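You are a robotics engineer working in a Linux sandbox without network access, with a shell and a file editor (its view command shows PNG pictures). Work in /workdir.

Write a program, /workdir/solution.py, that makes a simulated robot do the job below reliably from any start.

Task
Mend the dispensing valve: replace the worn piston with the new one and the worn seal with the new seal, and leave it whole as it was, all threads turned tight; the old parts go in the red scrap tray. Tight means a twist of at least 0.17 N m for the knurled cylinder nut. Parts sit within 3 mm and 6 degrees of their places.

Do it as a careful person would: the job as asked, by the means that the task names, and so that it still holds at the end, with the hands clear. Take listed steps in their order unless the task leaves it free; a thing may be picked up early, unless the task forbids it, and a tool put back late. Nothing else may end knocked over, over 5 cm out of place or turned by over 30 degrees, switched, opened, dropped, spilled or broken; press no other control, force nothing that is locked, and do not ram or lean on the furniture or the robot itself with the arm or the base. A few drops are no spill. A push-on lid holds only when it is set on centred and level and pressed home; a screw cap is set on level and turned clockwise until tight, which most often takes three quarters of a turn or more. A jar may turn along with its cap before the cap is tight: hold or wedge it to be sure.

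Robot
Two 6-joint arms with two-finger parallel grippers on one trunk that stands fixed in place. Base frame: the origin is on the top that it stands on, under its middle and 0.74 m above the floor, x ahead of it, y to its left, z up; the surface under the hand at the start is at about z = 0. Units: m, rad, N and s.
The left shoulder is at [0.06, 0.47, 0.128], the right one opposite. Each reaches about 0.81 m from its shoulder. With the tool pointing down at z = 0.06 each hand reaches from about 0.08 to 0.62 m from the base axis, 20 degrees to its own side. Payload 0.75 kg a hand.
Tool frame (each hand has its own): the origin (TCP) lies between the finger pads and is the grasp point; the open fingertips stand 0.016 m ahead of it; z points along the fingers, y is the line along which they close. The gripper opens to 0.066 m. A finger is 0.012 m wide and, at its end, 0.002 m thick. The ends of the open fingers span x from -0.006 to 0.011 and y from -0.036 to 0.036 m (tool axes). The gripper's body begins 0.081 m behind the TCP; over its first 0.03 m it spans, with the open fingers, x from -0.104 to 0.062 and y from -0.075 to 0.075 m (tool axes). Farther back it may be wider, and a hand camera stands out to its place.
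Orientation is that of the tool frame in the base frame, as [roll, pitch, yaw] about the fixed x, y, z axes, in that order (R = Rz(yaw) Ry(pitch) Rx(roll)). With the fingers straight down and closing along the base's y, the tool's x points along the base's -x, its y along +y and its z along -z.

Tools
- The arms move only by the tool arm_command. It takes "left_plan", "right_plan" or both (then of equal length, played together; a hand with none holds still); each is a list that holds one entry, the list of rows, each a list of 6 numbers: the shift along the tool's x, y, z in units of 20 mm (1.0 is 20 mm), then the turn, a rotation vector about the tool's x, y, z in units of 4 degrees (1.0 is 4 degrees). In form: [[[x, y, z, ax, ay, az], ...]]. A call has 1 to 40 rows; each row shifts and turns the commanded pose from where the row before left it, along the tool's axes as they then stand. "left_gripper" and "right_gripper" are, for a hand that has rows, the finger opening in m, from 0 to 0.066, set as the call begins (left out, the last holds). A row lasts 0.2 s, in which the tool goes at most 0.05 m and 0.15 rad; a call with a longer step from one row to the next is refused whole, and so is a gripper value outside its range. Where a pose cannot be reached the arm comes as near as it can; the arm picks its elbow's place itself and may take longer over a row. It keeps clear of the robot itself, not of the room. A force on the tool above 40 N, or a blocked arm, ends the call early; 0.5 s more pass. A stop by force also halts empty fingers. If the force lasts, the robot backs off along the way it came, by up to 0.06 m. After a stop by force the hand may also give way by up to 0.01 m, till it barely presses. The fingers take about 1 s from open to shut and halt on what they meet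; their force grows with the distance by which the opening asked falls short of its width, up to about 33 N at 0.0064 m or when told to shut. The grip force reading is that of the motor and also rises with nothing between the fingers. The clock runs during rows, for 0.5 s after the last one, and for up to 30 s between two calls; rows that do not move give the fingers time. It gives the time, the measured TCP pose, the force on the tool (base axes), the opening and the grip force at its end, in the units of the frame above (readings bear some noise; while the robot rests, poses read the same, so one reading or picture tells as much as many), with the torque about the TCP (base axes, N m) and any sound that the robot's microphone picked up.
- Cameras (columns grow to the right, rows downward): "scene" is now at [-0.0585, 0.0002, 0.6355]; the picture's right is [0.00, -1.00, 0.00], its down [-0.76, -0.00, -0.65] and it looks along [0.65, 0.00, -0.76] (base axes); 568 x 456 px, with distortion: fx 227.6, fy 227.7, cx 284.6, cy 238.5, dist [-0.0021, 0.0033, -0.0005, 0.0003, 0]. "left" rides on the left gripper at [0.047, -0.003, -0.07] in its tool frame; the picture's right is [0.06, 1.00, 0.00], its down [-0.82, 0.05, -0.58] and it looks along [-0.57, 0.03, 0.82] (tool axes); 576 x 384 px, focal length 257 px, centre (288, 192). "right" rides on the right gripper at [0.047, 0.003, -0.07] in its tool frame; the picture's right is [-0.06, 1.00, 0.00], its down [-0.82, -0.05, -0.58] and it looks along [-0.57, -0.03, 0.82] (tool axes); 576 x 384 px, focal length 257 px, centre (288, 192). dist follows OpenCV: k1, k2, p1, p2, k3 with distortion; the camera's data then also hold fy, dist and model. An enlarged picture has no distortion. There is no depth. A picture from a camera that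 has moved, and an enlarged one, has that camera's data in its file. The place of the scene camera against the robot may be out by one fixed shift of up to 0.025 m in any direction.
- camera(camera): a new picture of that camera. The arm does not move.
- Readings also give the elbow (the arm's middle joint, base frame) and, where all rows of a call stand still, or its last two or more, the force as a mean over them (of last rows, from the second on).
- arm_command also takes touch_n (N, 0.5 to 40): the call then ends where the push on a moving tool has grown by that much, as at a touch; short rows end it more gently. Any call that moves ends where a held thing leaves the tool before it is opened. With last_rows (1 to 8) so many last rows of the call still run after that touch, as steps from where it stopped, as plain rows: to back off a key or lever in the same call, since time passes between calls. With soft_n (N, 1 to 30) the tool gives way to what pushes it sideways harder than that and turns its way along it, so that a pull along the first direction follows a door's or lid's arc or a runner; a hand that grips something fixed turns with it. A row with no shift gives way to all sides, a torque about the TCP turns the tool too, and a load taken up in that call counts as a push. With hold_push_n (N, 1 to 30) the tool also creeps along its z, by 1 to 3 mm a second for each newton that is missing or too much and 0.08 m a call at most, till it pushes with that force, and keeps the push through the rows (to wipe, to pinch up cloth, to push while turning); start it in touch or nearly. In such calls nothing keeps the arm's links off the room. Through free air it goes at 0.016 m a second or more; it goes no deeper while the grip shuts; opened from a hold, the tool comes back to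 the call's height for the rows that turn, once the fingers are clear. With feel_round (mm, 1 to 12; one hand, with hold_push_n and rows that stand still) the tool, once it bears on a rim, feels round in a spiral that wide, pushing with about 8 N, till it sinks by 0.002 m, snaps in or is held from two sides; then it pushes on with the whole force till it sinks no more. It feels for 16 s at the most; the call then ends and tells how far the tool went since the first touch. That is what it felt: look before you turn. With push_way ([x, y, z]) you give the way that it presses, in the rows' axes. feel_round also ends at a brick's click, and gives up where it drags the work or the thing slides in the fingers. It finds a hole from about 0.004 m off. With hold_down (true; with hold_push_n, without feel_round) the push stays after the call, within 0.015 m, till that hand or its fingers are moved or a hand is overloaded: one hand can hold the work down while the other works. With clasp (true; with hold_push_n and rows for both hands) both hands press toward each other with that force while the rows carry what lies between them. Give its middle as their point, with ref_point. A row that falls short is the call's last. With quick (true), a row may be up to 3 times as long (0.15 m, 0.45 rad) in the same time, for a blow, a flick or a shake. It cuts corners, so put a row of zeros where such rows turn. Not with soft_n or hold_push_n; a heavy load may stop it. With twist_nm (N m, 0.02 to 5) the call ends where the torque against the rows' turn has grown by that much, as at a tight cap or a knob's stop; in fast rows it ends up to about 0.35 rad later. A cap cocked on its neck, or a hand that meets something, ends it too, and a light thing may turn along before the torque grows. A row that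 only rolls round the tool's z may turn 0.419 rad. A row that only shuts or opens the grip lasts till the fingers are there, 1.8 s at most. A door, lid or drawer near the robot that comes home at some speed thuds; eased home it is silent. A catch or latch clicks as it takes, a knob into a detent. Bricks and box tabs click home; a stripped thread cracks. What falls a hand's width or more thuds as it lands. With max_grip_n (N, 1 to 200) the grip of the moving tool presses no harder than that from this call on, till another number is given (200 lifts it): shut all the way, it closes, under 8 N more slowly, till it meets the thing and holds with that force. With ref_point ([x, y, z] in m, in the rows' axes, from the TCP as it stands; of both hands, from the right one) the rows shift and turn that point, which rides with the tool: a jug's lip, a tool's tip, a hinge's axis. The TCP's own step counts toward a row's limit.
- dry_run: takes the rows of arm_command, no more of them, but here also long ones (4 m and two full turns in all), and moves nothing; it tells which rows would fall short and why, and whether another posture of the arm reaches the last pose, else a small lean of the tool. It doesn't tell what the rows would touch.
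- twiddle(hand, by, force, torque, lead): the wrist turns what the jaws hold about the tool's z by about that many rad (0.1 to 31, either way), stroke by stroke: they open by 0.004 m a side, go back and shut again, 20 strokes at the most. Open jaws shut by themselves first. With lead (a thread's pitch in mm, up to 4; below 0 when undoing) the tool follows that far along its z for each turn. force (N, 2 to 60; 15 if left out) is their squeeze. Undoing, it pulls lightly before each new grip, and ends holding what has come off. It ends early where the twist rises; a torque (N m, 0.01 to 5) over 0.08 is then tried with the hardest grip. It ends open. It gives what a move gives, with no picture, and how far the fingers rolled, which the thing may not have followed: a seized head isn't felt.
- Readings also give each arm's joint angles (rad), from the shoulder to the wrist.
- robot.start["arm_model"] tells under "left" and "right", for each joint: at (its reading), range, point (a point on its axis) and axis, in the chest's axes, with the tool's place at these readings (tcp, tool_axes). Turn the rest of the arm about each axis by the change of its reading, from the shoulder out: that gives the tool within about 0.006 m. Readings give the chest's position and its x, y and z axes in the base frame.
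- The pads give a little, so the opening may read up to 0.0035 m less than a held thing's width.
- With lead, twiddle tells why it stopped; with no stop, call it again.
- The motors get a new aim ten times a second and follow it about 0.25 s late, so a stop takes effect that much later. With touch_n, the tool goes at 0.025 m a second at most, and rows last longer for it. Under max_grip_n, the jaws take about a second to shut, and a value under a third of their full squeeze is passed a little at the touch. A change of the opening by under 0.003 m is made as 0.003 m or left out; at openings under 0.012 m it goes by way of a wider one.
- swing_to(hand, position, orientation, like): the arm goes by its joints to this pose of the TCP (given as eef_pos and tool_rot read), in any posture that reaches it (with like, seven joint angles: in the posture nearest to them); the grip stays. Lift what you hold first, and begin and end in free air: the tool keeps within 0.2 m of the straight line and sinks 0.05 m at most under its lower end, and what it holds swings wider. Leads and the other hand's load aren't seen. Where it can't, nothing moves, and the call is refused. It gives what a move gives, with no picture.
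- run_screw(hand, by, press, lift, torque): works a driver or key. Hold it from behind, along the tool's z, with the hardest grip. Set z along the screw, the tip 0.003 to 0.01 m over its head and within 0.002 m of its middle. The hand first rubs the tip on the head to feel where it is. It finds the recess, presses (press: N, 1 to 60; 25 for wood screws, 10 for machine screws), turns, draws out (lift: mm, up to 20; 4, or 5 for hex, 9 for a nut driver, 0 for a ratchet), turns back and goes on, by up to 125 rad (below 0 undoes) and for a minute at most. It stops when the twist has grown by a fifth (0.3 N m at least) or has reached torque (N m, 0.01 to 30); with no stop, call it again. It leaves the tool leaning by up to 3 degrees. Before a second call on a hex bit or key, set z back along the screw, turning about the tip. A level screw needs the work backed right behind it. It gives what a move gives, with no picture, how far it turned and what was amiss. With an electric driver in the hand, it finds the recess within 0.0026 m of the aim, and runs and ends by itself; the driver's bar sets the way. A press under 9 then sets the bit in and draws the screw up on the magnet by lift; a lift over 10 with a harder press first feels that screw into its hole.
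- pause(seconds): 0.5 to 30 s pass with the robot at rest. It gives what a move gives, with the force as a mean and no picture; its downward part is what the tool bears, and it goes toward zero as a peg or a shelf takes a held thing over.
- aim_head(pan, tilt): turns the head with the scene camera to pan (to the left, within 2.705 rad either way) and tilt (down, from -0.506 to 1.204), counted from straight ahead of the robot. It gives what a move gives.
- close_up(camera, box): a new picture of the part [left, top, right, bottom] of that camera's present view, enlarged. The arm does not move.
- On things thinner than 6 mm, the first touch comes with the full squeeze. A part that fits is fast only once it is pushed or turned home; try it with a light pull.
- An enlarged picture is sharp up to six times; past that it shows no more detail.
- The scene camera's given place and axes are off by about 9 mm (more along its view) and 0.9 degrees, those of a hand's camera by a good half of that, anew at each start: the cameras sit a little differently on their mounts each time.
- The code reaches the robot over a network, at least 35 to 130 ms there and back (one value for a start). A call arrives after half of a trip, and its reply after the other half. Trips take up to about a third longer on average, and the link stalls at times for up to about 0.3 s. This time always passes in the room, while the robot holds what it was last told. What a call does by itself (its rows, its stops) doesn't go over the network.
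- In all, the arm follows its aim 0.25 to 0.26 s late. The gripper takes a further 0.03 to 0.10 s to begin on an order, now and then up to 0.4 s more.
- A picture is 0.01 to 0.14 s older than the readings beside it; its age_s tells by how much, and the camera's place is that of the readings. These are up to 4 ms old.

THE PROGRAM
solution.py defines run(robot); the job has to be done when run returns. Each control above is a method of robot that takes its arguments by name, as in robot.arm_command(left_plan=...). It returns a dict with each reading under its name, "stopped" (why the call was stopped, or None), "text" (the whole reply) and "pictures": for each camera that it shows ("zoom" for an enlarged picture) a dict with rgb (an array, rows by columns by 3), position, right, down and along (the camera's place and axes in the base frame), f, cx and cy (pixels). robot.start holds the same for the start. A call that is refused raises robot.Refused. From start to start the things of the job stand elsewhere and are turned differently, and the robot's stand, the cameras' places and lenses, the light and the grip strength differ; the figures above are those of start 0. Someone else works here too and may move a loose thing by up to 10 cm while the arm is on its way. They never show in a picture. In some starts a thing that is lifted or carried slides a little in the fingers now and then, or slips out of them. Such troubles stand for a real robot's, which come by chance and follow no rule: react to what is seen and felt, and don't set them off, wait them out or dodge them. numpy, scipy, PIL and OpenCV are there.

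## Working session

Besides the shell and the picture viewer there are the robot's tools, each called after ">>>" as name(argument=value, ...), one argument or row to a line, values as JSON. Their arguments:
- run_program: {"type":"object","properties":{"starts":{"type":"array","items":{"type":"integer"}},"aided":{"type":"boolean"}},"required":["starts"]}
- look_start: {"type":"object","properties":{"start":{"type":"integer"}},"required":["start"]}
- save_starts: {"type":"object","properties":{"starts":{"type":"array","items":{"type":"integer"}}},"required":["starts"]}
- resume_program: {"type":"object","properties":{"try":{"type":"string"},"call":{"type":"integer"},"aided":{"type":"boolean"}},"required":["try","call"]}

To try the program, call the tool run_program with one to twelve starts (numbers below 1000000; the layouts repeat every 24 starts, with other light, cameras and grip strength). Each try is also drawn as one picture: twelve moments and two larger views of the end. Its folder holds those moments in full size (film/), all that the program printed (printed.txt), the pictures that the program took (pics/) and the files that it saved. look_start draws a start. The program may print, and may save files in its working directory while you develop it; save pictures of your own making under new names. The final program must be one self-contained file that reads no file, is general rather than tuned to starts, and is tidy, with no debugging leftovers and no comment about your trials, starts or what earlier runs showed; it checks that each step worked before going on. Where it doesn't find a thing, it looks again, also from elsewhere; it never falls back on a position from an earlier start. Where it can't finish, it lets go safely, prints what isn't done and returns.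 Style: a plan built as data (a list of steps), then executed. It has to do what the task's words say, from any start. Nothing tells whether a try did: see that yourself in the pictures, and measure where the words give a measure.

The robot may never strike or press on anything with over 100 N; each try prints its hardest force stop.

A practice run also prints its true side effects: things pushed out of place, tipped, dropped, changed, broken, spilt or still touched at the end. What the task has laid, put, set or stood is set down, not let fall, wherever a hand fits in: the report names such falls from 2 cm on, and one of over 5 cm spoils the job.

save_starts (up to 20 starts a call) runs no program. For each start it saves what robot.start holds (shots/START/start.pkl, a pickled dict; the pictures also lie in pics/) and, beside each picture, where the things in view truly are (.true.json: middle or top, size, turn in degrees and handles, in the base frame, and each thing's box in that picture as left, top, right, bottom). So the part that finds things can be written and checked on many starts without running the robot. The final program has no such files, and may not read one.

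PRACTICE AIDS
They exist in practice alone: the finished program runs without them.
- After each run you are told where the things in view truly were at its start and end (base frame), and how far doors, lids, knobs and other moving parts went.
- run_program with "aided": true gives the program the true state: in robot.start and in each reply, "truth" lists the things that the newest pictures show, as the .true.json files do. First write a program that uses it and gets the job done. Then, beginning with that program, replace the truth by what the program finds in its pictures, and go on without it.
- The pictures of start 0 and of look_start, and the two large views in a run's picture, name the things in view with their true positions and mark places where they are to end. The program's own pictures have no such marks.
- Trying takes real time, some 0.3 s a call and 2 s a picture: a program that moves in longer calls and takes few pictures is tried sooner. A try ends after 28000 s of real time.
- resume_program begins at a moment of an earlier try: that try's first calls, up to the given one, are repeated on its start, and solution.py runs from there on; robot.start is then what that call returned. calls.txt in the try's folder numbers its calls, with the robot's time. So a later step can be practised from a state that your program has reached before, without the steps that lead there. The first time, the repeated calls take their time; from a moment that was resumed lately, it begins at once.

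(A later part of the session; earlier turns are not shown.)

```bash
cd /workdir/dev; cat plan.py job.py
```

```text
from bench import *
# ---------------------------------------------------------------- planning

HANDOVER = np.array([0.16, 0.0, 0.0])


def rise(T):
    """How far a thing at T goes straight up before it is carried: clear of the studs if it is on the valve."""
    return max(0.145 - T[2, 3], 0.02) if np.linalg.norm(T[:2, 3]) < 0.04 and T[2, 3] > 0.04 else 0.035


def room(tool, width, cloud, floor=-1.0):
    """The room round a hand at a pose; for the fingers, only what stands above the floor counts."""
    local = apply(inv(tool), cloud)
    near = np.all(np.abs(local - [-0.02, 0, -0.11]) < [0.12, 0.11, 0.16], axis=1)
    fingers = fingers_shape(round(width, 3)).distance(local[near & (cloud[:, 2] > floor)])
    return min(fingers, HAND.distance(local[near]) - 0.004, HAND.bottom(tool) - 0.006, 0.03)


def forearm_room(arm, q, cloud):
    _, elbow, wrist = apply(arm.base, arm.chain.bones(q))
    along = np.clip((cloud - elbow) @ (wrist - elbow) / np.sum((wrist - elbow) ** 2), 0, 1)
    return np.linalg.norm(cloud - elbow - np.outer(along, wrist - elbow), axis=1).min(initial=1) - 0.045


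def handy(q):
    """Whether there are such joint angles, well within the joints' ranges and away from a stretched wrist."""
    return q is not None and np.all(q > [-3, -0.7, 0, -1.35, 0.3, -2.9]) and np.all(q < [3, 1.16, 3, 1.35, 2.14, 2.9])


def posture(arm, tools, width, cloud, floor=-1.0, margin=MARGIN):
    """What it costs the arm to take its tool through some poses; endless if it cannot, or has no room."""
    slant, shoulder = angle(tools[0][:3, 2], -EZ), apply(arm.base, arm.chain.points[1])
    stretch = max(np.linalg.norm(apply(tool, -EZ * WRIST) - shoulder) for tool in tools)
    if slant > 1.0 or stretch > 0.59:
        return np.inf
    space = 1
    for tool in tools:
        space = min(space, room(tool, width, cloud, floor))
        if space < margin:
            return np.inf
    q = arm.angles(tools[0])
    if q is None or not all(handy(arm.angles(tool, q)) for tool in tools) or forearm_room(arm, q, cloud) < 0.01:
        return np.inf
    return slant ** 2 + 0.6 * (1 - space / 0.03) ** 3 + 8 * max(stretch - 0.56, 0) + 0.02 * q[5] ** 2 + 0.05 * q[3] ** 2


def stance(arm, thing, poses, grasp, cloud, askew=0.15):
    """Of some poses of a thing, the one at which the arm holds it best by a grasp, its fingers level: (cost, pose)."""
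    best, kind, width = (np.inf, None), thing.kind, clear_of(thing.kind.span(grasp))
    for T in poses:
        tool = T @ grasp
        if abs(tool[2, 1]) > askew or tool[2, 2] > -0.5:
            continue
        tips = fingers_shape(round(width, 3)).bottom(tool)
        if tips > kind.shape.bottom(T):
            near = cloud[np.abs(cloud - tool[:3, 3]).max(1) < 0.3]
            tools = [tool, backed(tool), moved(tool, EZ * rise(T))]
            best = min(best, (posture(arm, tools, width, near, tips - 0.0005, thing.margin), T), key=first)
    return best


def bare_spots(bench, thing, count, handover=False):
    """Places on the mat with room round them: to park a thing, or to hand it over to the left arm."""
    away = np.linalg.norm((bench.bare - apply(bench.left.base, bench.left.chain.points[1]))[:, :2], axis=1)
    spots = bench.bare[(away > 0.27) & (away < 0.54)]
    free = cKDTree(bench.cloud(thing)[:, :2]).query(spots[:, :2])[0] - thing.kind.radius
    middle = np.linalg.norm(spots - apply(bench.left.base, HANDOVER), axis=1)
    cost = middle if handover else np.linalg.norm(spots, axis=1) + 2 * np.maximum(0.15 - middle, 0)
    cost = cost + 4 * np.maximum(0.055 - free, 0) + 100 * (free < 0.02 + 0.02 * handover)
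    for other in bench.things.values():
        if other.kind in (PISTON, SEAL) and other is not thing and other.T is not None and not other.seated:
            cost += 2 * np.maximum(0.12 - np.linalg.norm((spots - other.middle)[:, :2], axis=1), 0)
    chosen = []
    for k in np.argsort(cost):
        if cost[k] < 100 and len(chosen) < count and all(np.linalg.norm(spots[k] - spot) > 0.05 for spot in chosen):
            chosen.append(spots[k])
    return chosen


def rests(kind, spots, tilt):
    """The poses in which a thing may be set down on some spots."""
    return [kind.lying(spot, tilt, heading) for spot in spots for heading in kind.headings(tilt, np.radians(30))]


def spins(kind, poses):
    return [alike for T in poses for alike in kind.alike(T)]


def parking_places(bench, thing, any_way=False):
    kind, spots = thing.kind, bare_spots(bench, thing, 2)
    return spins(kind, [T for tilt in (kind.tilts if any_way else [kind.laid]) for T in rests(kind, spots, tilt)])


def tray_places(bench, thing):
    """The poses in the tray that keep the thing clear of the walls and of what is in it."""
    tray, cloud, kind = bench.things["tray"].T, bench.cloud(thing), thing.kind
    cloud = cloud[(cloud[:, 2] > 0.012) & (np.linalg.norm(cloud - tray[:3, 3], axis=1) < 0.1)]
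    spots = [apply(tray, [x, 0, 0]) * [1, 1, 0] + EZ * 0.004 for x in (-0.04, -0.02, 0, 0.02, 0.04)]
    return spins(kind, [T for T in rests(kind, spots, kind.laid) if kind.shape.distance(apply(inv(T), cloud)) > 0.009])


def seat_places(bench, thing):
    return thing.kind.alike(thing.seat) if thing.kind.round else [thing.seat]


def picks(arm, thing, T, grasps, cloud, askew=0.15):
    """For each of some grasps by which the arm can take a thing that is at T: (cost, grasp, the pose spun to suit)."""
    found = [(grasp, stance(arm, thing, thing.kind.alike(T), grasp, cloud, askew)) for grasp in grasps]
    return sorted([(cost, grasp, T) for grasp, (cost, T) in found if cost < np.inf], key=first)


def direct(bench, thing, places, on_valve):
    """The best grasp by which the left arm can take a thing to one of some places, or None."""
    arm, kind, cloud, best = bench.left, thing.kind, bench.cloud(thing), (np.inf, None)
    for cost, grasp, T in picks(arm, thing, thing.T, kind.grasps(kind.lean if on_valve else np.pi), cloud):
        if cost < best[0]:
            own = inv(thing.T) @ T @ grasp
            best = min(best, (cost + stance(arm, thing, places, grasp if kind.round else own, cloud)[0], own), key=first)
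    return best[1]


def next_cost(bench, thing, T, cloud):
    """What it will cost the left arm to take a thing from T and hold it upright; more if that needs a further move."""
    ways = picks(bench.left, thing, T, thing.kind.grasps(max(angle(T[:3, 2], EZ), thing.kind.lean)), cloud)
    leans = [(cost, angle(grasp[:3, 2], -EZ)) for cost, grasp, _ in ways]
    return min([cost + lean ** 2 + 2 * (lean > thing.kind.lean + 0.01) for cost, lean in leans], default=np.inf)


def relay(bench, thing, anyhow=False):
    """A move by either arm to a place on the mat from which the thing is easier to fit: (arm, grasp, places), or None."""
    kind, cloud, tilt = thing.kind, bench.cloud(thing), angle(thing.T[:3, 2], EZ)
    grasps, askew = (kind.grasps() + kind.end_grasps(), 0.5) if anyhow else (kind.grasps(), 0.15)
    ways = [(cost + 0.2 * (arm is bench.right), arm, grasp, T) for arm in bench.arms if arm.calibrated
            for cost, grasp, T in picks(arm, thing, thing.T, grasps, cloud, askew)]
    spots, best = bare_spots(bench, thing, 6, True), (np.inf, None)
    for loosed, laid in kind.landings(tilt):
        least = 3 * max(laid - 0.8 - kind.lean, 0) + loosed - laid
        for place in rests(kind, spots, loosed):
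            options = [(cost + stance(arm, thing, kind.alike(place), grasp, cloud)[0], arm, grasp, T)
                       for cost, arm, grasp, T in ways if cost + least < best[0]]
            cost, arm, grasp, T = min(options, key=first, default=(np.inf, None, None, None))
            if cost + least < best[0]:
                cost += loosed - laid + max(next_cost(bench, thing, kind.settled(place), cloud), least - loosed + laid)
                best = min(best, (cost, (arm, inv(thing.T) @ T @ grasp, kind.alike(place))), key=first)
    return best[1]


def route(bench, arm, goal):
    """Joint angles that take the arm, with what it holds, to the goal's; lifted over what is between, or tucked in."""
    held = bench.held_by(arm)
    cloud = bench.cloud(held)

    def space(q):
        tool = arm.tool_at(q, arm.errors)
        least = min(room(tool, arm.width, cloud), forearm_room(arm, q, cloud), tool[2, 3] - 0.016)
        if held:
            T, shape = tool @ inv(held.grasp), held.kind.shape
            least = min(least, shape.bottom(T), shape.distance(apply(inv(T), cloud[np.abs(cloud - T[:3, 3]).max(1) < 0.1])))
        return least

    def clear(path, need):
        return all(space(q) > need for q in path)

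    def tops(q):
        """The points above one end that can be reached with nearly as much room as there is at that end."""
        need, below = min(space(q) / 2, 0.008), q
        for lift in (0, 0.05, 0.1, 0.16, 0.24, 0.34, 0.5):
            top = q - [0, lift, 0, 0, 0, 0]
            if lift and not clear(arm.between(below, top, 0.015), need):
                return
            below = top
            if space(top) > 0.02:
                yield lift, top

    ends = list(tops(goal))
    pairs = sorted([(up + back, up, a, back, b) for up, a in tops(arm.q) for back, b in ends], key=first)
    for tuck in np.outer([0, 0.25, 0.5, 1], [0, 1, 1, 1, 1, 0]):
        for _, up, a, back, b in pairs:
            corners = [a, a + tuck * (HOME - a), b + tuck * (HOME - b), b] if tuck.any() else [a, b]
            legs = list(zip(corners, corners[1:]))
            if all(clear(arm.between(*leg, 0.02), 0.02) for leg in legs):
                rising, sinking = arm.between(arm.q, a, 0.018) + [a], [b] + arm.between(b, goal, 0.018)
                return rising * bool(up) + [q for leg in legs for q in arm.between(*leg, 0.04)] + sinking * bool(back)
    raise Trouble("the %s arm has no free way" % arm.side)


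def viewpoint(bench, arm, at, yaw, slant, distance):
    """A pose, as near as may be to a yaw and a slant, from which the hand camera has a point in sight; or None."""
    cloud, best = bench.cloud(), (np.inf, None)
    for turn in np.radians([0, -25, 25, -50, 50]):
        for more in (0, -0.25, -0.5):
            R = down(yaw + turn) @ rot(EY * (slant + more))
            tool = pose(at - R @ [0.015, 0, distance], R)
            if room(tool, 0.066, cloud) > 0.025 and posture(arm, [tool], 0.066, cloud) < np.inf:
                best = min(best, (turn ** 2 + 3 * more ** 2, tool), key=first)
    return best[1]
from plan import *
# ---------------------------------------------------------------- moving and looking

def go(bench, arm, q):
    """Takes an arm to joint angles by a free way."""
    for _ in range(3):
        arm.follow(route(bench, arm, q))
        if arm.in_step and np.abs(arm.q - q).max() < 0.06:
            return
    raise Trouble("the %s arm did not get there" % arm.side)


def withdraw(bench, *arms):
    for arm in arms:
        if np.abs(arm.q - HOME).max() > 0.07:
            go(bench, arm, HOME)


def travel(bench, arm, tool):
    """Takes a hand to a pose, with the other arm out of its way."""
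    withdraw(bench, bench.right if arm is bench.left else bench.left)
    q = arm.angles(tool)
    if q is None:
        raise Trouble("the %s arm cannot reach there" % arm.side)
    go(bench, arm, q)
    log("   travel t %.0f miss" % arm.last["clock"], gap(tool, arm.tool) * 1000, "q", q)  #dev


def calibrate(bench, arm):
    """Finds out where the arm's camera and hand truly are, from its fingers and from several views of the valve."""
    side, sights = (1 if arm is bench.left else -1), 0
    mounted = arm.find_mount()
    for yaw, slant in ((-1.0, -0.5), (-0.1, -0.3), (-1.8, -0.3), (-1.2, -0.1), (-0.6, -0.7), (-1.5, -0.7)):
        tool = viewpoint(bench, arm, EZ * 0.07, side * yaw, slant, 0.16 if arm.calibrated else 0.19)
        if tool is not None:
            travel(bench, arm, tool)
            mounted = mounted or arm.find_mount()
            if mounted and bench.look(arm):
                arm.calibrated, sights = True, sights + 1
            if sights == 3:
                return


def scout(bench, thing, place):
    """Searches round a place for a loose thing with the camera of a hand."""
    for arm in sorted(bench.arms, key=lambda arm: (arm is bench.right) != (apply(inv(arm.base), place)[1] < -0.12)):
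        way = place - apply(arm.base, arm.chain.points[1])
        tool = viewpoint(bench, arm, place, np.arctan2(way[1], way[0]), -0.5, 0.24)
        if arm.calibrated and tool is not None:
            arm.grip(0.066)
            travel(bench, arm, tool)
            return bench.search(arm, arm.picture(), thing)
    return False


def locate(bench, thing):
    """Makes sure where a thing is: by the head, then with the arms out of its sight, then by the hands' cameras."""
    bench.glance()
    if thing.T is None:
        withdraw(bench, *bench.arms)
        bench.glance()
        bench.chart()
    places = [thing.last_seen, *np.array([[0.1, 0, 0], [0.05, -0.15, 0], [0.05, 0.2, 0], [-0.15, 0.1, 0], [-0.15, -0.15, 0]])]
    if thing.T is None and not any(scout(bench, thing, place) for place in places if place is not None):
        raise Trouble("the %s is nowhere to be seen" % thing.name)


def measure(bench, arm, thing, T, tilt=0.02, rises=(0,)):
    """Fits a thing, expected at T or some mm higher, in a close picture from a hand's camera; None if it is not there."""
    kind, best = thing.kind, (0.45, None)
    view, screens = arm.picture(apply(T, kind.anchor), 1.4 * kind.radius + 0.012), bench.screens(arm, thing)
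    shifts = [EZ * rise * MM for rise in rises] + [view.T[:3, k] * way * MM for way in (2, -2, 4.5, -4.5) for k in (1, 0)]
    for shift in shifts:
        found, match = refine(view, kind, moved(T, shift), screens, [0.003, 0.003, kind.leeway(T)] + [tilt] * 3)
        if match.count > 12:
            best = max(best, (match.share, found), key=first)
        if best[0] > 0.8:
            break
    log("   measure", thing.name, "share %.2f n %d" % (best[0], match.count), gap(T @ pose(kind.anchor), best[1] @ pose(kind.anchor)) * 1000 if best[1] is not None else "NONE %.2f" % match.share); keep("measure", view, [(kind.shape, found if best[1] is None else best[1])], screens)  #dev
    return best[1]


def sight(bench, arm, thing):
    """Takes a close look at a thing near the hand, and tells whether it is about where it was expected."""
    kind, before = thing.kind, thing.T
    if thing.seated:
        bench.look(arm)
        rises = [rise for rise in range(-30, 31, 3) if -0.002 < thing.height + rise * MM < thing.entry]
        T = measure(bench, arm, thing, thing.T, rises=sorted({0, *rises}, key=abs))
        thing.seated = T is not None and np.linalg.norm((T - thing.seat)[:2, 3]) < 0.004
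        if thing.seated:
            thing.T = moved(before, (T - before)[:3, 3] * [0, 0, 1])
            return True
    else:
        view, known = arm.picture(thing.middle, 2 * kind.radius + 0.02), bench.screens(arm, thing)
        sure, T = identify(view, kind, known, thing.middle, bench.floor_under(thing), 0.003, before)
< truncated lines 294-359 >
...e(thing.pose)
    arm.move(moved(start, EZ * by), pace=0.006, free=False)
    if arm.tool[2, 3] - start[2, 3] < by / 3:
        raise Trouble("the %s does not come away" % thing.name)


def release(arm, thing, T):
    """Opens the fingers and draws them off a thing that is then at T."""
    thing.arm, thing.T = None, T
    arm.grip(clear_of(thing.kind.span(inv(T) @ arm.tool)))
    arm.move(backed(arm.tool), pace=0.008)


def hover(bench, arm, thing, places):
    """Carries the held thing to over the handiest of some places, and gives that place."""
    slid = np.any(np.abs(gap(thing.planned, thing.grasp)) > np.repeat([0.003, 0.08], 3))
    for grasp in [thing.grasp] * int(slid) + [thing.planned]:
        _, place = stance(arm, thing, places, grasp, bench.cloud(thing))
        if place is not None:
            travel(bench, arm, moved(place @ thing.grasp, EZ * rise(place)))
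            return place
    raise Trouble("there is no room to put the %s" % thing.name)


def set_down(bench, arm, thing, places, tray=None, blind=False):
    """Sets the held thing down on the mat, or in the tray."""
    place = hover(bench, arm, thing, places)
    if tray and not bench.stays(arm, arm.picture(), tray):
        raise Trouble("the tray is not where it was")
    if not blind:
        check_hold(bench, arm, thing)
    arm.move(moved(place @ thing.grasp, -0.002 * EZ), pace=0.005, free=False)
    release(arm, thing, moved(thing.kind.settled(place), (thing.middle - apply(place, thing.kind.anchor)) * [1, 1, 0]))
    sight(bench, arm, thing)


def fetch(bench, thing, places):
    """Takes a thing into the left hand, held so that it can be put at one of its places; by way of the mat if need be."""
    for _ in range(5):
        locate(bench, thing)
        way = direct(bench, thing, places(bench, thing), thing.seated or places is seat_places)
        if way is not None:
            return take(bench, bench.left, thing, way)
        way = None if thing.seated else relay(bench, thing) or relay(bench, thing, anyhow=True)
        if way is None:
            if not thing.seated:
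                scout(bench, thing, thing.middle)
            thing.margin /= 3
            break
        arm, grasp, rest = way
        take(bench, arm, thing, grasp)
        set_down(bench, arm, thing, rest)
    raise Trouble("the %s cannot be got at" % thing.name)


def empty_hands(bench):
    """After a mishap, leaves what is still held at a safe place and draws the hands back."""
    for arm in bench.arms:
        thing = bench.held_by(arm)
        if thing and not gripped(arm, thing, thing.grasp):
            if thing.over_seat(0.015):
                thing.arm, thing.T, thing.seated = None, thing.seat, True
            else:
                thing.lost()
        elif thing and thing.over_seat(0.004) and thing.height < 0.012:
            thing.seated = True
            return release(arm, thing, moved(thing.seat, EZ * thing.height))
        elif thing:
            if thing.over_seat(0.02):
                arm.move(moved(arm.tool, EZ * rise(thing.pose)), pace=0.006, free=False)
            T = measure(bench, arm, thing, thing.pose, 0.3, (0, -6, -12, -18))
            thing.grasp = thing.grasp if T is None else inv(T) @ arm.tool
            return set_down(bench, arm, thing, parking_places(bench, thing, any_way=True), blind=True)
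        hemmed_in = room(arm.tool, arm.width, bench.cloud()) < 0.015
        if hemmed_in or arm.width < 0.03:
            arm.grip(np.clip(arm.width + 0.01, 0.034, 0.066))
        if hemmed_in:
            arm.move(backed(arm.tool))


# ---------------------------------------------------------------- fitting

def insert(bench, arm, thing):
    """Lowers the held thing into the mouth of its seat and gives that seat as found.

    Where it seems caught, it is set on the rim on purpose to learn the rim's height, and then tried round the middle.
    """
    seat, rim = hover(bench, arm, thing, seat_places(bench, thing)), thing.entry
    for attempt, (x, y) in enumerate([(0, 0), (0, 0), (4.5, 0), (0, 0), (1.5, 0), (-1.5, 0), (0, 1.5), (0, -1.5)]):
        mouth = seat @ pose([x * MM, y * MM, thing.entry])
        arm.move(moved(mouth @ thing.grasp, EZ * 0.006))
        if attempt < 2:
            bench.look(arm)
            check_hold(bench, arm, thing)
        arm.settle(moved(mouth @ thing.grasp, EZ * 0.005), 0.002)
        foot = inv(thing.grasp)[:3, 3]
        arm.trim(foot, mouth[:3, 3])
        arm.sink(foot, thing.height - thing.entry + 0.006)
        log("   sunk to", (thing.pose[:3, 3] - seat[:3, 3]) * 1000, "rim %.1f" % (rim * 1000), "tilt", thing.pose[:2, 2] * 1000)  #dev
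        if x > 3:
            rim = max(rim, thing.height)
        elif thing.height < rim - 0.0015:
            return moved(seat, (thing.pose - seat)[:3, 3] * [0.5, 0.5, 0])
    raise Trouble("the %s does not go in" % thing.name)


def push(arm, home, stride, most):
    """Lowers the tool to a pose in short moves, pushing harder, up to the most, whenever it makes little headway."""
    force, left = 0, gap(home, arm.tool)
    while left[2] > 0.002 and force <= most and np.linalg.norm(left[:2]) < 0.007:
        before, step = left[2], min(0.004 if force else stride, left[2] + 0.001)
        arm.move(moved(home, EZ * (before - step)), pace=0.003, force=-force * EZ)
        left = gap(home, arm.tool)
        log("   pushed with", force, left[:3] * 1000)  #dev
        force += 7 * (before - left[2] < step / 2)


def put_in(bench, arm, thing):
    """Brings the held thing as far into its seat as the grip will push it, and lets go of it."""
    seat = insert(bench, arm, thing)
    push(arm, seat @ thing.grasp, max(thing.entry / 6, 0.005), 21)
    if thing.height > (0.85 * thing.entry if thing.over_seat(0.007) else 0.002):
        raise Trouble("the %s is stuck above its seat" % thing.name)
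    thing.seated = True
    release(arm, thing, moved(thing.seat, EZ * max(thing.height, 0)))


def press(bench, arm, thing):
    """Presses a thing that stands in its seat home, with the fingertips on its top; a stop by force is no harm here."""
    tips = pose(EZ * thing.kind.height, down(-np.pi / 2)) @ pose(-np.array([3.4, 0, 16]) * MM)
    _, T = stance(arm, thing, thing.kind.alike(thing.T), tips, bench.cloud(thing))
    if T is None:
        raise Trouble("there is no room to press the %s home" % thing.name)
    home = moved(T @ tips, -EZ * thing.height)
    travel(bench, arm, backed(T @ tips))
    arm.grip(0.012 if thing.kind is SEAL else 0.004)
    arm.move(moved(T @ tips, EZ * 0.006))
    bench.look(arm)
    arm.settle(moved(T @ tips, EZ * 0.004), 0.0015)
    with suppress(Trouble):
        if thing.height > 0.002:
            push(arm, home, 0.006, 28)
        arm.move(home, pace=0.003, force=-21 * EZ)
    thing.T = thing.seat
    log("   pressed to", (arm.tool - home)[:3, 3] * 1000)  #dev
    arm.move(backed(T @ tips), pace=0.008, free=False)
    arm.grip(clear_of(thing.kind.width))


# ---------------------------------------------------------------- the nuts

PITCH = 0.001
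STROKE = 2.85
TIGHT = 0.19


def astray(arm, nut):
    """Whether the fingers are working their way off a nut on its stud."""
    return np.linalg.norm((arm.tool - nut.seat)[:2, 3]) > 0.004 or arm.width < nut.kind.width - 0.0012


def regrip(bench, arm, nut, to):
    """Lets go of a nut on its stud, turns the wrist back and centres the open fingers on the nut again."""
    arm.grip(nut.kind.width + 0.018)
    if astray(arm, nut):
        arm.move(moved(arm.tool, (nut.seat - arm.tool)[:3, 3] * [1, 1, 0]), pace=0.003)
    arm.roll(to)
    T = measure(bench, arm, nut, nut.T, 0.01)
    if T is None or np.linalg.norm((T - nut.seat)[:2, 3]) > 0.004:
        raise Trouble("the %s is not on its stud" % nut.name)
    nut.T = moved(nut.T, (T - nut.T)[:3, 3] * [0, 0, 0.5])
    level = pose(apply(nut.T, nut.kind.grasp(0)[:3, 3]), swing(arm.tool[:3, 2], -EZ) @ arm.tool[:3, :3])
    arm.settle(level, 0.0012)


def turn(arm, nut, to, sink=0.0):
    start = arm.q[5]
    arm.roll(to, sink=sink)
    nut.T = moved(nut.T, EZ * max(PITCH * (arm.q[5] - start) / (2 * np.pi), -nut.height))


def unscrew(bench, arm, nut):
    """Undoes the gripped nut stroke by stroke, in steps while it may be tight, until a light pull lifts it."""
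    for stroke in range(18):
        while arm.aim[5] < STROKE - 0.1 and not astray(arm, nut):
            turn(arm, nut, min(arm.aim[5] + 0.8, STROKE) if nut.height < 0.0007 else STROKE)
        if nut.height > 0.0066 or stroke > 11:
            before = arm.tool
            arm.move(moved(before, EZ * 0.009), pace=0.003, free=False)
            log("   stroke: height %.1f pulled %.1f" % (nut.height * 1000, (arm.tool - before)[2, 3] * 1000))  #dev
            if arm.tool[2, 3] - before[2, 3] > 0.0056:
                return
        regrip(bench, arm, nut, -STROKE)
        close_on(arm, nut)
    raise Trouble("the %s does not come off" % nut.name)


def run_down(bench, arm, nut):
    """Turns the gripped nut, which has just been set on its stud, in quick strokes to well short of its seat."""
    for _ in range(int((nut.height - 0.0012) / (PITCH * STROKE / np.pi))):
        turn(arm, nut, -STROKE, 0.003)
        log("   run down: height %.1f twist %.3f" % (nut.height * 1000, arm.twist))  #dev
        regrip(bench, arm, nut, STROKE)
        close_on(arm, nut)


def wind(arm, nut):
    """Turns the gripped nut on in steps, short ones where it resists; gives the twist that it has borne in one stroke."""
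    twists = np.zeros(8)
    while np.sum(twists[-8:] > 0.16) < 5 and twists[-2:].min() < 0.3:
        stiff = twists[-3:].max() > 0.09
        if astray(arm, nut) or arm.aim[5] < (-3.0 if stiff else -2.5):
            break
        turn(arm, nut, arm.aim[5] - (0.04 if stiff else 0.2))
        twists = np.r_[twists, arm.twist]
    log("   wound to q6 %.2f h %.1f w %.4f g %.0f off %.1f" % (arm.q[5], nut.height * 1000, arm.width, arm.last[arm.side + "_gripper_force"], np.linalg.norm((arm.tool - nut.seat)[:2, 3]) * 1000), len(twists) - 8, twists[-12:], "max %.2f" % twists.max())  #dev
    return np.sort(twists)[-3:].mean()


def tighten(bench, arm, nut):
    """Winds the gripped nut on stroke by stroke, and tells whether it has become tight on its seat."""
    for _ in range(10):
        if wind(arm, nut) > TIGHT and nut.height < 0.002:
            return True
        regrip(bench, arm, nut, STROKE)
        close_on(arm, nut)
    return False


# ---------------------------------------------------------------- the steps; each tells whether its aim is reached

def survey(bench, _):
    for arm in bench.arms:
        withdraw(bench, arm)
    for pan, tilt in ((0.15, 1.05), (-0.1, 0.95), (0.4, 0.95)):
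        bench.head.turn(pan, tilt)
        valve = bench.find_valve(bench.head, bench.head.picture(), np.array([0.3, 0.05, 0]), 0.3)
        if valve is not None:
            bench.head.fix = inv(valve)
            for arm in bench.arms:
                arm.valve = pose(valve[:3, 3] * [1, 1, 0], rot(EZ * rotvec(valve)[2]))
            bench.glance()
            bench.chart()
            return True
    raise Trouble("the valve is nowhere to be seen")


def get_ready(bench, _):
    for arm in (bench.right, bench.left):
        if not arm.calibrated:
            calibrate(bench, arm)
    return bench.left.calibrated


def find(bench, thing):
    locate(bench, thing)
    return True


def take_off(bench, thing):
    if thing.on_valve:
        fetch(bench, thing, parking_places)
        set_down(bench, bench.left, thing, parking_places(bench, thing))
    locate(bench, thing)
    return not thing.on_valve


def scrap(bench, thing):
    locate(bench, bench.things["tray"])
    locate(bench, thing)
    if not bench.scrapped(thing):
        fetch(bench, thing, tray_places)
        set_down(bench, bench.left, thing, tray_places(bench, thing), bench.things["tray"])
    return bench.scrapped(thing)


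def fit_on(bench, thing):
    arm = bench.left
    if thing.seated:
        travel(bench, arm, backed(thing.T @ seated_grasp(bench, thing)))
    else:
        fetch(bench, thing, seat_places)
        put_in(bench, arm, thing)
    if not sight(bench, arm, thing):
        return False
    if thing.kind is SEAL or (thing.height > 0.002 and thing.kind is not SPRING):
        press(bench, arm, thing)
        sight(bench, arm, thing)
    if thing.seated and np.all(np.abs(gap(thing.T, thing.seat)) < [0.002] * 3 + [0.1] * 3):
        return True
    take_off(bench, thing)
    return False


def fasten(bench, nut):
    arm = bench.left
    if nut.seated:
        reach_for(bench, arm, nut, seated_grasp(bench, nut))
        close_on(arm, nut)
    else:
        fetch(bench, nut, seat_places)
        insert(bench, arm, nut)
        nut.T, nut.arm, nut.seated = moved(nut.seat, EZ * nut.height), None, True
        run_down(bench, arm, nut)
    tight = tighten(bench, arm, nut)
    release(arm, nut, nut.seat if tight else nut.T)
    if not tight:
        take_off(bench, nut)
    return tight and sight(bench, arm, nut) and abs(nut.height) < 0.002


def stand_back(bench, _):
    empty_hands(bench)
    withdraw(bench, *bench.arms)
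    return True


PLAN = [
    ("look over the bench", survey, None),
    ("find out where the hands truly are", get_ready, None),
    ("find the new seal", find, "new seal"),
    ("find the new piston", find, "new piston"),
    ("take off the left nut", take_off, "left nut"),
    ("take off the right nut", take_off, "right nut"),
    ("take off the cylinder", take_off, "cylinder"),
    ("take off the spring", take_off, "spring"),
    ("put the worn piston in the tray", scrap, "worn piston"),
    ("put the worn seal in the tray", scrap, "worn seal"),
    ("fit the new seal", fit_on, "new seal"),
    ("fit the new piston", fit_on, "new piston"),
    ("fit the spring", fit_on, "spring"),
    ("fit the cylinder", fit_on, "cylinder"),
    ("screw the right nut tight", fasten, "right nut"),
    ("screw the left nut tight", fasten, "left nut"),
    ("take the hands clear", stand_back, None),
]


def carry_out(bench, step, name):
    """Tries a step until its aim is reached, emptying the hands after each mishap; tells whether it was."""
    for attempt in range(8):
        try:
            if attempt:
                empty_hands(bench)
            if step(bench, bench.things.get(name)):
                return True
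        except (Trouble, bench.robot.Refused) as trouble:
            print("Trouble: %s." % trouble)
            log("  TROUBLE", trouble, "| call", bench.robot.number()); bench.robot.troubled()  #dev
    return False


def run(robot):
    bench = Bench(robot)
    for number, (words, step, name) in enumerate(PLAN):
        if not carry_out(bench, step, name):
            carry_out(bench, stand_back, None)
            print("Not done: %s." % "; ".join(words for words, _, _ in PLAN[number:-1]))
            return
    print("The valve is mended.")
```

```bash
cd /workdir/dev; sed -n 75,165p job.py
```

```text
        if match.count > 12:
            best = max(best, (match.share, found), key=first)
        if best[0] > 0.8:
            break
    log("   measure", thing.name, "share %.2f n %d" % (best[0], match.count), gap(T @ pose(kind.anchor), best[1] @ pose(kind.anchor)) * 1000 if best[1] is not None else "NONE %.2f" % match.share); keep("measure", view, [(kind.shape, found if best[1] is None else best[1])], screens)  #dev
    return best[1]


def sight(bench, arm, thing):
    """Takes a close look at a thing near the hand, and tells whether it is about where it was expected."""
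    kind, before = thing.kind, thing.T
    if thing.seated:
        bench.look(arm)
        rises = [rise for rise in range(-30, 31, 3) if -0.002 < thing.height + rise * MM < thing.entry]
        T = measure(bench, arm, thing, thing.T, rises=sorted({0, *rises}, key=abs))
        thing.seated = T is not None and np.linalg.norm((T - thing.seat)[:2, 3]) < 0.004
        if thing.seated:
            thing.T = moved(before, (T - before)[:3, 3] * [0, 0, 1])
            return True
    else:
        view, known = arm.picture(thing.middle, 2 * kind.radius + 0.02), bench.screens(arm, thing)
        sure, T = identify(view, kind, known, thing.middle, bench.floor_under(thing), 0.003, before)
        log("   sight", thing.name, "sure %.2f" % sure, gap(thing.T, T)[:3] * 1000 if sure else ""); keep("sight", view, [(thing.kind.shape, T)] if sure else [], known)  #dev
        if sure > 0.5:
            bench.note(thing, T)
            change = gap(before @ pose(kind.anchor), thing.T @ pose(kind.anchor))
            return np.linalg.norm(change[:3]) < 0.015 and np.linalg.norm(change[3:]) < 0.3
    bench.search(arm, arm.picture(), thing)
    return False


# ---------------------------------------------------------------- taking and putting

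def gripped(arm, thing, grasp):
    return -0.004 < arm.width - thing.kind.span(grasp) < 0.003


def close_on(arm, thing):
    arm.grip(0)
    if not gripped(arm, thing, inv(thing.T) @ arm.tool):
        raise Trouble("the fingers have missed the %s" % thing.name)


def check_hold(bench, arm, thing):
    """Makes sure that the thing is in the fingers, and measures how it sits there."""
    T = measure(bench, arm, thing, thing.pose, 0.08) if gripped(arm, thing, thing.grasp) else None
    if T is None:
        raise Trouble("the %s is not held as it should be" % thing.name)
    thing.grasp = inv(T) @ arm.tool


def seated_grasp(bench, thing):
    grasp = direct(bench, thing, [thing.seat], True)
    if grasp is None:
        raise Trouble("the %s cannot be got at" % thing.name)
    return grasp


def reach_for(bench, arm, thing, grasp):
    """Brings the open fingers round a thing."""
    arm.grip(clear_of(thing.kind.span(grasp)))
    travel(bench, arm, backed(thing.T @ grasp))
    if not sight(bench, arm, thing):
        raise Trouble("the %s is not where it was" % thing.name)
    arm.move(thing.T @ grasp)
    if thing.seated:
        bench.look(arm)
    else:
        T = measure(bench, arm, thing, thing.T)
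        if T is None:
            raise Trouble("the %s is not between the fingers" % thing.name)
        thing.T = T
    arm.settle(thing.T @ grasp, 0.0012)


def take(bench, arm, thing, grasp):
    """Grips a thing and lifts it clear."""
    reach_for(bench, arm, thing, grasp)
    close_on(arm, thing)
    if thing.seated and thing.kind is NUT:
        unscrew(bench, arm, thing)
    thing.arm, thing.grasp, thing.planned, thing.seated, thing.margin = arm, grasp, grasp, False, MARGIN
    lift(arm, thing)
    check_hold(bench, arm, thing)


def lift(arm, thing):
    start, by = arm.tool, rise(thing.pose)
    arm.move(moved(start, EZ * by), pace=0.006, free=False)
    if arm.tool[2, 3] - start[2, 3] < by / 3:
        raise Trouble("the %s does not come away" % thing.name)
```

```bash
cd /workdir/dev; cat model.py find.py
```

```text
from see import *
# ---------------------------------------------------------------- the things (sizes in mm, origin under the middle)

STUD = 29


def stand_shape():
    """The bolted part of the valve: plate, legs, body and the two studs."""
    shape = Shape().box((-24, 24), (-38, 38), (40, 72)).box((-39.1, 39.1), (-65.1, 65.1), (0, 6.5), "xy", (1,))
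    for side in (-1, 1):
        shape.box((-21, 21), (24 * side, 38 * side), (8, 40), "z")
        for bolt in ((-27, 54 * side), (27, 54 * side)):
            shape.drum(7, (6.5, 9), bolt, rings=(), wall=False).ring(6, 9, bolt)
        shape.drum(2.95, (72, 130.5), (0, side * STUD), rings=(0,)).ring(1.85, 133.1, (0, side * STUD))
    return shape.ring(12.25, 72)


def piston_shape():
    shape = Shape().drum(17.03, (35.9, 46.7)).ring(15.87, 48).ring(17.03, 39).ring(17.03, 42.5)
    shape.drum(7.03, (48, 56.4)).ring(5.55, 58)
    return shape.drum(3, (5, 34.7), rings=()).drum(1.3, (0, 5), rings=(0,), wall=False)


def seal_shape():
    return Shape().drum(11.03, (1.3, 22)).drum(9.7, (0, 1.3), rings=(), wall=False).ring(11.03, 4.4).ring(11.03, 7.3)


def nut_shape():
    shape = Shape().drum(10.9, (3.8, 12.9)).ring(10.22, 14).ring(3.95, 14).ring(3.28, 13.5)
    return shape.drum(7.95, (0, 3), rings=(0,)).ring(3.28, 0)


def tray_shape():
    shape = Shape().box((-66, 66), (-51, 51), (0, 4), "")
    for side in (-1, 1):
        shape.box((-69, 69), (50 * side, 54 * side), (0, 28), "").line((-58, 54 * side, 28), (58, 54 * side, 28))
        shape.box((65 * side, 69 * side), (-54, 54), (0, 28), "").line((69 * side, -43, 28), (69 * side, 43, 28))
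    return shape


def finger_edges(width):
    shape = Shape()
    for side in (-1, 1):
        for a, b in (((7.7, -0.11, 16), (-1.78, -0.11, 16)), ((-1.78, -0.11, 16), (-14.57, 3.5, -20)),
                     ((8.52, 2.74, 14), (12.33, 11.16, -5))):
            shape.line(*[(x, side * (width / MM / 2 + y), z) for x, y, z in (a, b)])
    return shape


@lru_cache(maxsize=32)
def fingers_shape(width):
    shape = Shape()
    for side in (-1, 1):
        sections = ((16, -1.8, 8.6, 1.8), (-20, -14.6, 15.3, 18), (-55, -27, 22, 36), (-81, -36, 24, 42))
        shape.solid([(x, side * (width / MM / 2 + y), z) for z, x0, x1, thick in sections
                     for x in (x0, x1) for y in (0, thick)], 0.6)
    return shape


HAND = (Shape().box((-104, 62), (-18, 18), (-111, -81)).box((-40, 35), (-75, 75), (-111, -81))
        .box((30, 64), (-22, 22), (-90, -58)).box((-50, 50), (-50, 50), (-240, -111)))
STAND = stand_shape()
MAST = Shape().drum(58, (0, 15)).solid([(r * np.cos(t) - z / 4, r * np.sin(t), z) for z, r in ((0, 45), (320, 38))
                                        for t in np.arange(12) * np.pi / 6])
LINK = Shape().box((-45, 45), (-45, 45), (-40, 340))


class Kind:
    """How a thing looks, how it comes to rest on the mat, and how it is held.

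    Tint is against the mat's. Anchor and radius give the middle and the size of its bulk. Tilts are its ways of lying
    and laid the one in which it is set down (degrees). A round thing looks alike all round its own z. The fingers take
    it across its width at the height of its grip, its axis crossing the tool's x at pad. On the valve the hand may lean
    by so many degrees against that axis. Alone is how much it counts, in a search, that the mat round it is bare.
    """

    def __init__(self, shape, tint, anchor, radius, tilts=(0,), laid=0, round=True, width=0, grip=0, lean=0, pad=2,
                 alone=1.0):
        self.shape, self.tint, self.round, self.alone = shape, np.array(tint), round, alone
        self.anchor, self.radius, self.width, self.grip = EZ * anchor * MM, radius * MM, width * MM, grip * MM
        self.tilts, self.laid, self.lean = np.radians(tilts), np.radians(laid), np.radians(lean)
        self.step = np.pi / 12 if round else np.pi
        self.pad, self.height = np.array([pad, 0, 10.5]) * MM, np.vstack(shape.corners)[:, 2].max()
        self.squat = self.height < 0.025

    def lying(self, at, tilt=0.0, heading=0.0):
        """Its pose at rest with the anchor over a point of the surface."""
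        R = rot(EZ * heading) @ rot(EY * tilt)
        return pose(at - R @ self.anchor * [1, 1, 0] - EZ * self.shape.bottom(pose(R=R)), R)

    def headings(self, tilt, step):
        if abs(np.sin(tilt)) > 0.01:
            return np.arange(0, 2 * np.pi, step)
        return [0.0] if self.round else np.arange(-np.pi / 2, np.pi / 2, step)

    def landings(self, tilt):
        """The tilts at which it may be let go to be no farther from upright than now, each with the one it settles at."""
        rests = [rest for rest in self.tilts if self.laid <= rest <= max(tilt + 0.1, self.laid)]
        overs = np.radians([0, 15, 30] if self.squat else [0])
        return [(rest + over, rest) for rest in rests for over in overs[:2 if rest else 3] if not over or rest + over < tilt]

    def settled(self, T):
        """The pose at which it comes to rest when it is let go at T, on a level floor."""
        tilt = angle(T[:3, 2], EZ)
        back = (tilt - self.tilts[self.tilts < tilt + 0.1].max()) * unit(np.cross(T[:3, 2], EZ))
        rest = nudged(T @ pose(self.anchor), np.r_[0, 0, 0, back]) @ pose(-self.anchor)
        return moved(rest, EZ * (self.shape.bottom(T) - self.shape.bottom(rest)))

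    def leeway(self, T):
        """How far a picture may correct its height; a spring on its side shows too little of an outline for that."""
        return 0.0001 if isinstance(self.shape, Coil) and abs(T[2, 2]) < 0.5 else 0.003

    def alike(self, T):
        """The poses that cannot be told from T."""
        return [spun(T, turn) for turn in np.arange(0, 6.28, self.step)]

    def grasp(self, lean):
        """The tool's pose in the thing's own frame; the fingers close along its x."""
        grip = self.grip if abs(lean) < 2.2 else min(self.grip, self.height - 0.009)
        return pose(EZ * grip, down(-np.pi / 2) @ rot(EY * lean)) @ pose(-self.pad)

    def grasps(self, most=np.pi):
        """The grasps across its width that lean by so much at the most."""
        return [self.grasp(lean) for lean in np.radians(np.arange(-165, 181, 15)) if abs(lean) < most + 0.01]

    def end_grasps(self):
        """The grasps by its two ends, if it is short enough."""
        turns = [rot(EZ * flip) for flip in (0, np.pi) if self.squat]
        return [pose(EZ * self.height / 2, rot(EX * np.pi / 2) @ R) @ pose(-self.pad) for R in turns]

    def span(self, grasp):
        return self.height if abs(grasp[2, 1]) > 0.7 else self.width


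def clear_of(span):
    """The opening at which the fingers pass a thing."""
    return min(span + 0.014, 0.066)


GREY = (0.23, 0.08)
SQUAT = dict(tilts=(0, 90, 180))
TOPPLING = dict(tilts=(0, 66, 90, 136, 180), laid=66)
SEAL = Kind(seal_shape().ring(3.13, 21.3), GREY, 11, 12, width=21, grip=17.5, **SQUAT)
WORN_SEAL = Kind(seal_shape().ring(4.55, 22), (0.5, -0.28), 11, 12, width=21, grip=17.5, **SQUAT)
PISTON = Kind(piston_shape(), (0.18, 0.05), 41, 16, width=33, grip=41, lean=45, **TOPPLING)
WORN_PISTON = Kind(piston_shape(), (0.3, -0.03), 41, 16, width=33, grip=41, lean=45, **TOPPLING)
SPRING = Kind(Coil(8.95, 1.17, 20), (0.38, -0.7), 10, 11, (0, 90), width=19.5, grip=11, lean=30)
NUT = Kind(nut_shape(), GREY, 8, 11, width=20.6, grip=8, pad=0, **SQUAT)
CYLINDER = Kind(Shape().box((-23.9, 23.9), (-38, 38), (0, 52)).ring(3.3, 52, (0, STUD)).ring(3.3, 52, (0, -STUD)),
                (-0.36, 0.58), 26, 34, round=False, width=47.8, grip=33, lean=15, alone=0.4)
HOLDER = Kind(Shape().box((-30, 30), (-30, 30), (0, 38), levels=(1,)).ring(3.4, 38), GREY, 19, 36, round=False)
TRAY = Kind(tray_shape(), (1.2, -0.09), 14, 62, round=False)
from model import *
# ---------------------------------------------------------------- finding things in pictures

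class Chart:
    """A square of a level plane as a view shows it, seen from straight above.

    Known things hide parts of it, but what lies under the height of the floor is only a background.
    """

    def __init__(self, view, known, middle, reach, cell, floor=-1.0):
        self.view, self.middle, self.cell, self.half = view, np.asarray(middle, float), cell, int(reach / cell)
        steps = np.arange(-self.half, self.half + 1) * cell
        self.points = self.middle + np.stack(np.meshgrid(steps, steps, [0], indexing="ij"), -1)[:, :, 0]
        pixels = view.project(self.points)
        self.rgb, self.seen = view.colours(pixels), view.inside(pixels, 1)
        self.tints = tints(self.rgb) - view.mat
        self.mat = self.seen & (np.linalg.norm(self.tints, axis=-1) < 0.13)
        self.red = (self.tints[..., 0] > 0.6) & (self.tints @ [0.4, 1] > 0.27)
        known = [thing for thing in known if thing[0] is not TRAY.shape]
        self.hidden = ~self.seen | self.shadow(known, 0.002, floor + 0.008)
        self.other = np.float32(~self.mat & ~self.red & ~self.hidden & ~self.shadow(known, 0.002))

    def shadow(self, things, grow=0.0, above=-1.0):
        """The cells in front of or behind those solids of the things that rise above some height."""
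        mask, eye = np.zeros(self.seen.shape, np.uint8), self.view.T[:3, 3]
        for shape, T in things:
            for corners in shape.corners:
                ways = apply(T, corners) - eye
                if ways[:, 2].max() + eye[2] < above:
                    continue
                cast = eye + ways * (self.middle[2] - eye[2]) / np.minimum(ways[:, 2:], -0.005)
                cells = np.clip((cast - self.middle)[:, 1::-1] / self.cell + self.half, -3e4, 3e4)
                cv2.fillConvexPoly(mask, cv2.convexHull(np.int32(np.rint(cells * 16))), 1, cv2.LINE_8, 4)
        return self.widen(mask, grow)

    def widen(self, mask, by):
        size = 2 * int(round(by / self.cell)) + 1
        return cv2.dilate(np.uint8(mask), cv2.getStructuringElement(cv2.MORPH_ELLIPSE, (size, size))) > 0

    def evidence(self, kind):
        """For each cell: 1 for the kind's colour, -1 for another, between for the mat's, which bright metal mirrors."""
        along, across = np.moveaxis(self.tints @ np.c_[kind.tint, kind.tint[::-1] * [1, -1]] / (kind.tint @ kind.tint), -1, 0)
        likeness = np.clip(5 * np.min([along - 0.4, 2.2 - along, 0.2 + 0.5 * along - np.abs(across)], axis=0), -1, 1)
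        likeness[self.mat] = np.maximum(likeness[self.mat], -0.4)
        likeness[self.red] = 1 if kind is TRAY else -1
        o_ring = (self.tints[..., 0] < -0.12) & (self.tints[..., 1] < 0)
        return np.float32(np.where(self.hidden | o_ring, 0, likeness))

    def scores(self, evidence, inside, kind):
        """How well an outline, laid on each cell in turn, holds the evidence and has bare mat round it."""
        rim = self.widen(inside, 0.9 * kind.radius) & ~self.widen(inside, 0.25 * kind.radius)
        far = np.abs(np.argwhere(rim) - self.half).max(initial=1)
        part = (slice(self.half - far, self.half + far + 1),) * 2
        total = cv2.filter2D(evidence, -1, np.float32(inside[part]), borderType=cv2.BORDER_CONSTANT)
        total -= kind.alone * cv2.filter2D(self.other, -1, np.float32(rim[part]), borderType=cv2.BORDER_CONSTANT)
        return total * self.cell ** 2 / (np.pi * kind.radius ** 2)


def candidates(view, kind, known, middle, reach, floor=0.0):
    """Places within the reach where a patch of the kind's size and colour shows, the likeliest first."""
    chart = Chart(view, known, [middle[0], middle[1], floor + min(kind.anchor[2], 0.025)], reach, kind.radius / 6, floor)
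    disc = np.linalg.norm(chart.points - chart.middle, axis=-1) < 1.1 * kind.radius
    scores = chart.scores(chart.evidence(kind), disc, kind)
    peaks = (scores > 0.12) & (scores == cv2.dilate(scores, np.ones((17, 17))))
    return chart.points[peaks][np.argsort(-scores[peaks])]


def on_ray(view, kind, floor, point, tilt, heading):
    """The pose at rest on a floor in which the kind's anchor is seen in the direction of a point."""
    height = apply(kind.lying(EZ * floor, tilt, heading), kind.anchor)[2]
    return kind.lying(np.r_[view.at_height(view.project(point), height)[:2], floor], tilt, heading)


def guesses(view, kind, known, point, floor=0.0):
    """The poses near a point whose outlines suit the colours best, with their scores, the likeliest first."""
    extent = np.linalg.norm(np.vstack(kind.shape.corners) - kind.anchor, axis=1).max()
    chart = Chart(view, known, point, 1.8 * extent + 1.5 * kind.radius, kind.radius / 14, floor)
    evidence, found, kept = chart.evidence(kind), [], []
    near = np.linalg.norm(chart.points - chart.middle, axis=-1) < 1.2 * kind.radius
    for tilt in kind.tilts:
        for heading in kind.headings(tilt, np.radians(10 if kind.round else 6)):
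            inside = chart.shadow([(kind.shape, on_ray(view, kind, floor, point, tilt, heading))])
            scores = np.where(near, chart.scores(evidence, inside, kind), -9)
            found.append((scores.max(), chart.points.reshape(-1, 3)[scores.argmax()], tilt, heading))
    apart = 0.3 if kind.round else 0.1
    for score, at, tilt, heading in sorted(found, key=lambda guess: -guess[0]):
        if score > 0 and len(kept) < 12 and all(tilt != t or np.cos(heading - h) < np.cos(apart) for _, _, t, h in kept):
            kept.append((score, at, tilt, heading))
    return [(score, on_ray(view, kind, floor, *rest)) for score, *rest in kept]


def refine(view, kind, T, screens, spread, reaches=(2.5, 1.5, 1, 0.6, 0.4), search=0):
    """The pose next to T at which the kind's edges fit the picture, and how well they do."""
    def place(step):
        return nudged(T @ pose(kind.anchor), step) @ pose(-kind.anchor)

    match = fit([(view, kind.shape, place, screens)], spread, np.array(reaches) * MM, search)
    return place(match.numbers), match


def colour_score(view, kind, T, known):
    """The mean evidence within the kind's outline at a pose, and the share of that outline that can be judged."""
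    chart = Chart(view, known, apply(T, kind.anchor), 4 * kind.radius, kind.radius / 14, kind.shape.bottom(T))
    evidence = chart.evidence(kind)[chart.shadow([(kind.shape, T)])]
    return evidence.sum() / max(np.count_nonzero(evidence), 1), np.count_nonzero(evidence) / max(len(evidence), 1)


def identify(view, kind, known, point, floor, rise, expected=None):
    """The pose of a thing of this kind that lies near a point and how sure that is; rise is the doubt in its height."""
    def rated(guess, search, weight):
        T, _ = refine(view, kind, guess, known, [0.004, 0.004, 0.0001, 0.01, 0.01, 0.1], (2.5, 1.5, 1), search)
        T, match = refine(view, kind, T, known, [0.004, 0.004, min(rise, kind.leeway(T)), 0.01, 0.01, 0.1], (0.8, 0.6, 0.4))
        colour, judged = colour_score(view, kind, T, known)
        log('     guess tilt %.0f weight %.2f share %.2f n %d colour %.2f judged %.2f' % (np.degrees(angle(T[:3, 2], EZ)), weight, match.share, match.count, colour, judged), apply(T, kind.anchor) * 1000)  #dev
        return weight * match.share * np.clip(2 * colour + 0.6, 0, 1) * min(1, judged / 0.4), T, weight

    found, likely = (0.0, None, 0), guesses(view, kind, known, point, floor)
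    tried = [(guess, 0.006, min(np.sqrt(score / likely[0][0]) + 0.2, 1)) for score, guess in likely]
    for guess, search, weight in [(expected, 0, 1.3), (expected, 0.006, 1.1)] * (expected is not None) + tried:
        if weight > max(0.7, found[0] + 0.1):
            found = max(found, rated(guess, search, weight), key=first)
    for turn in (0.1, -0.1) if 0.25 < found[0] < 0.85 * found[2] and abs(found[1][2, 2]) < 0.9 else ():
        turned = nudged(found[1] @ pose(kind.anchor), np.r_[0, 0, 0, EZ * turn]) @ pose(-kind.anchor)
        found = max(found, rated(turned, 0, found[2]), key=first)
    if found[1] is not None and kind.squat:
        reverse = found[1] @ pose(kind.anchor, rot(EX * np.pi)) @ pose(-kind.anchor)
        found = max(found, rated(reverse, 0, 0.95 * found[2]), key=first)
    return found[:2]


def clutter(chart):
    """Points on whatever else stands on the mat: as tall as the patch that it hides allows, and leaning back if tall."""
    eye, stuff = chart.view.T[:3, 3], cv2.morphologyEx(chart.other, cv2.MORPH_OPEN, np.ones((3, 3)))
    stuff = cv2.morphologyEx(stuff, cv2.MORPH_CLOSE, np.ones((3, 3))) > 0
    ranges, points = np.arange(0.2, 1.3, chart.cell), [np.zeros((0, 3))]
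    for bearing in np.arange(-1.0, 0.75, 0.012):
        line = eye * [1, 1, 0] + np.outer(ranges, [np.cos(bearing), np.sin(bearing), 0])
        cells = np.clip(np.rint((line - chart.middle)[:, :2] / chart.cell).astype(int) + chart.half, 0, 2 * chart.half)
        for near, far in np.flatnonzero(np.diff(np.r_[0, stuff[tuple(cells.T)], 0])).reshape(-1, 2):
            along = ranges[near:far][:30]
            heights = np.minimum(eye[2] * (1 - along / ranges[far - 1]), 0.035 + 2 * (along - along[0]))
            points.append(line[near:far][:30] + np.outer(heights, EZ))
            points.append(line[near] + np.outer(np.arange(0, heights[0], 0.01), EZ))
    return np.vstack(points)
```

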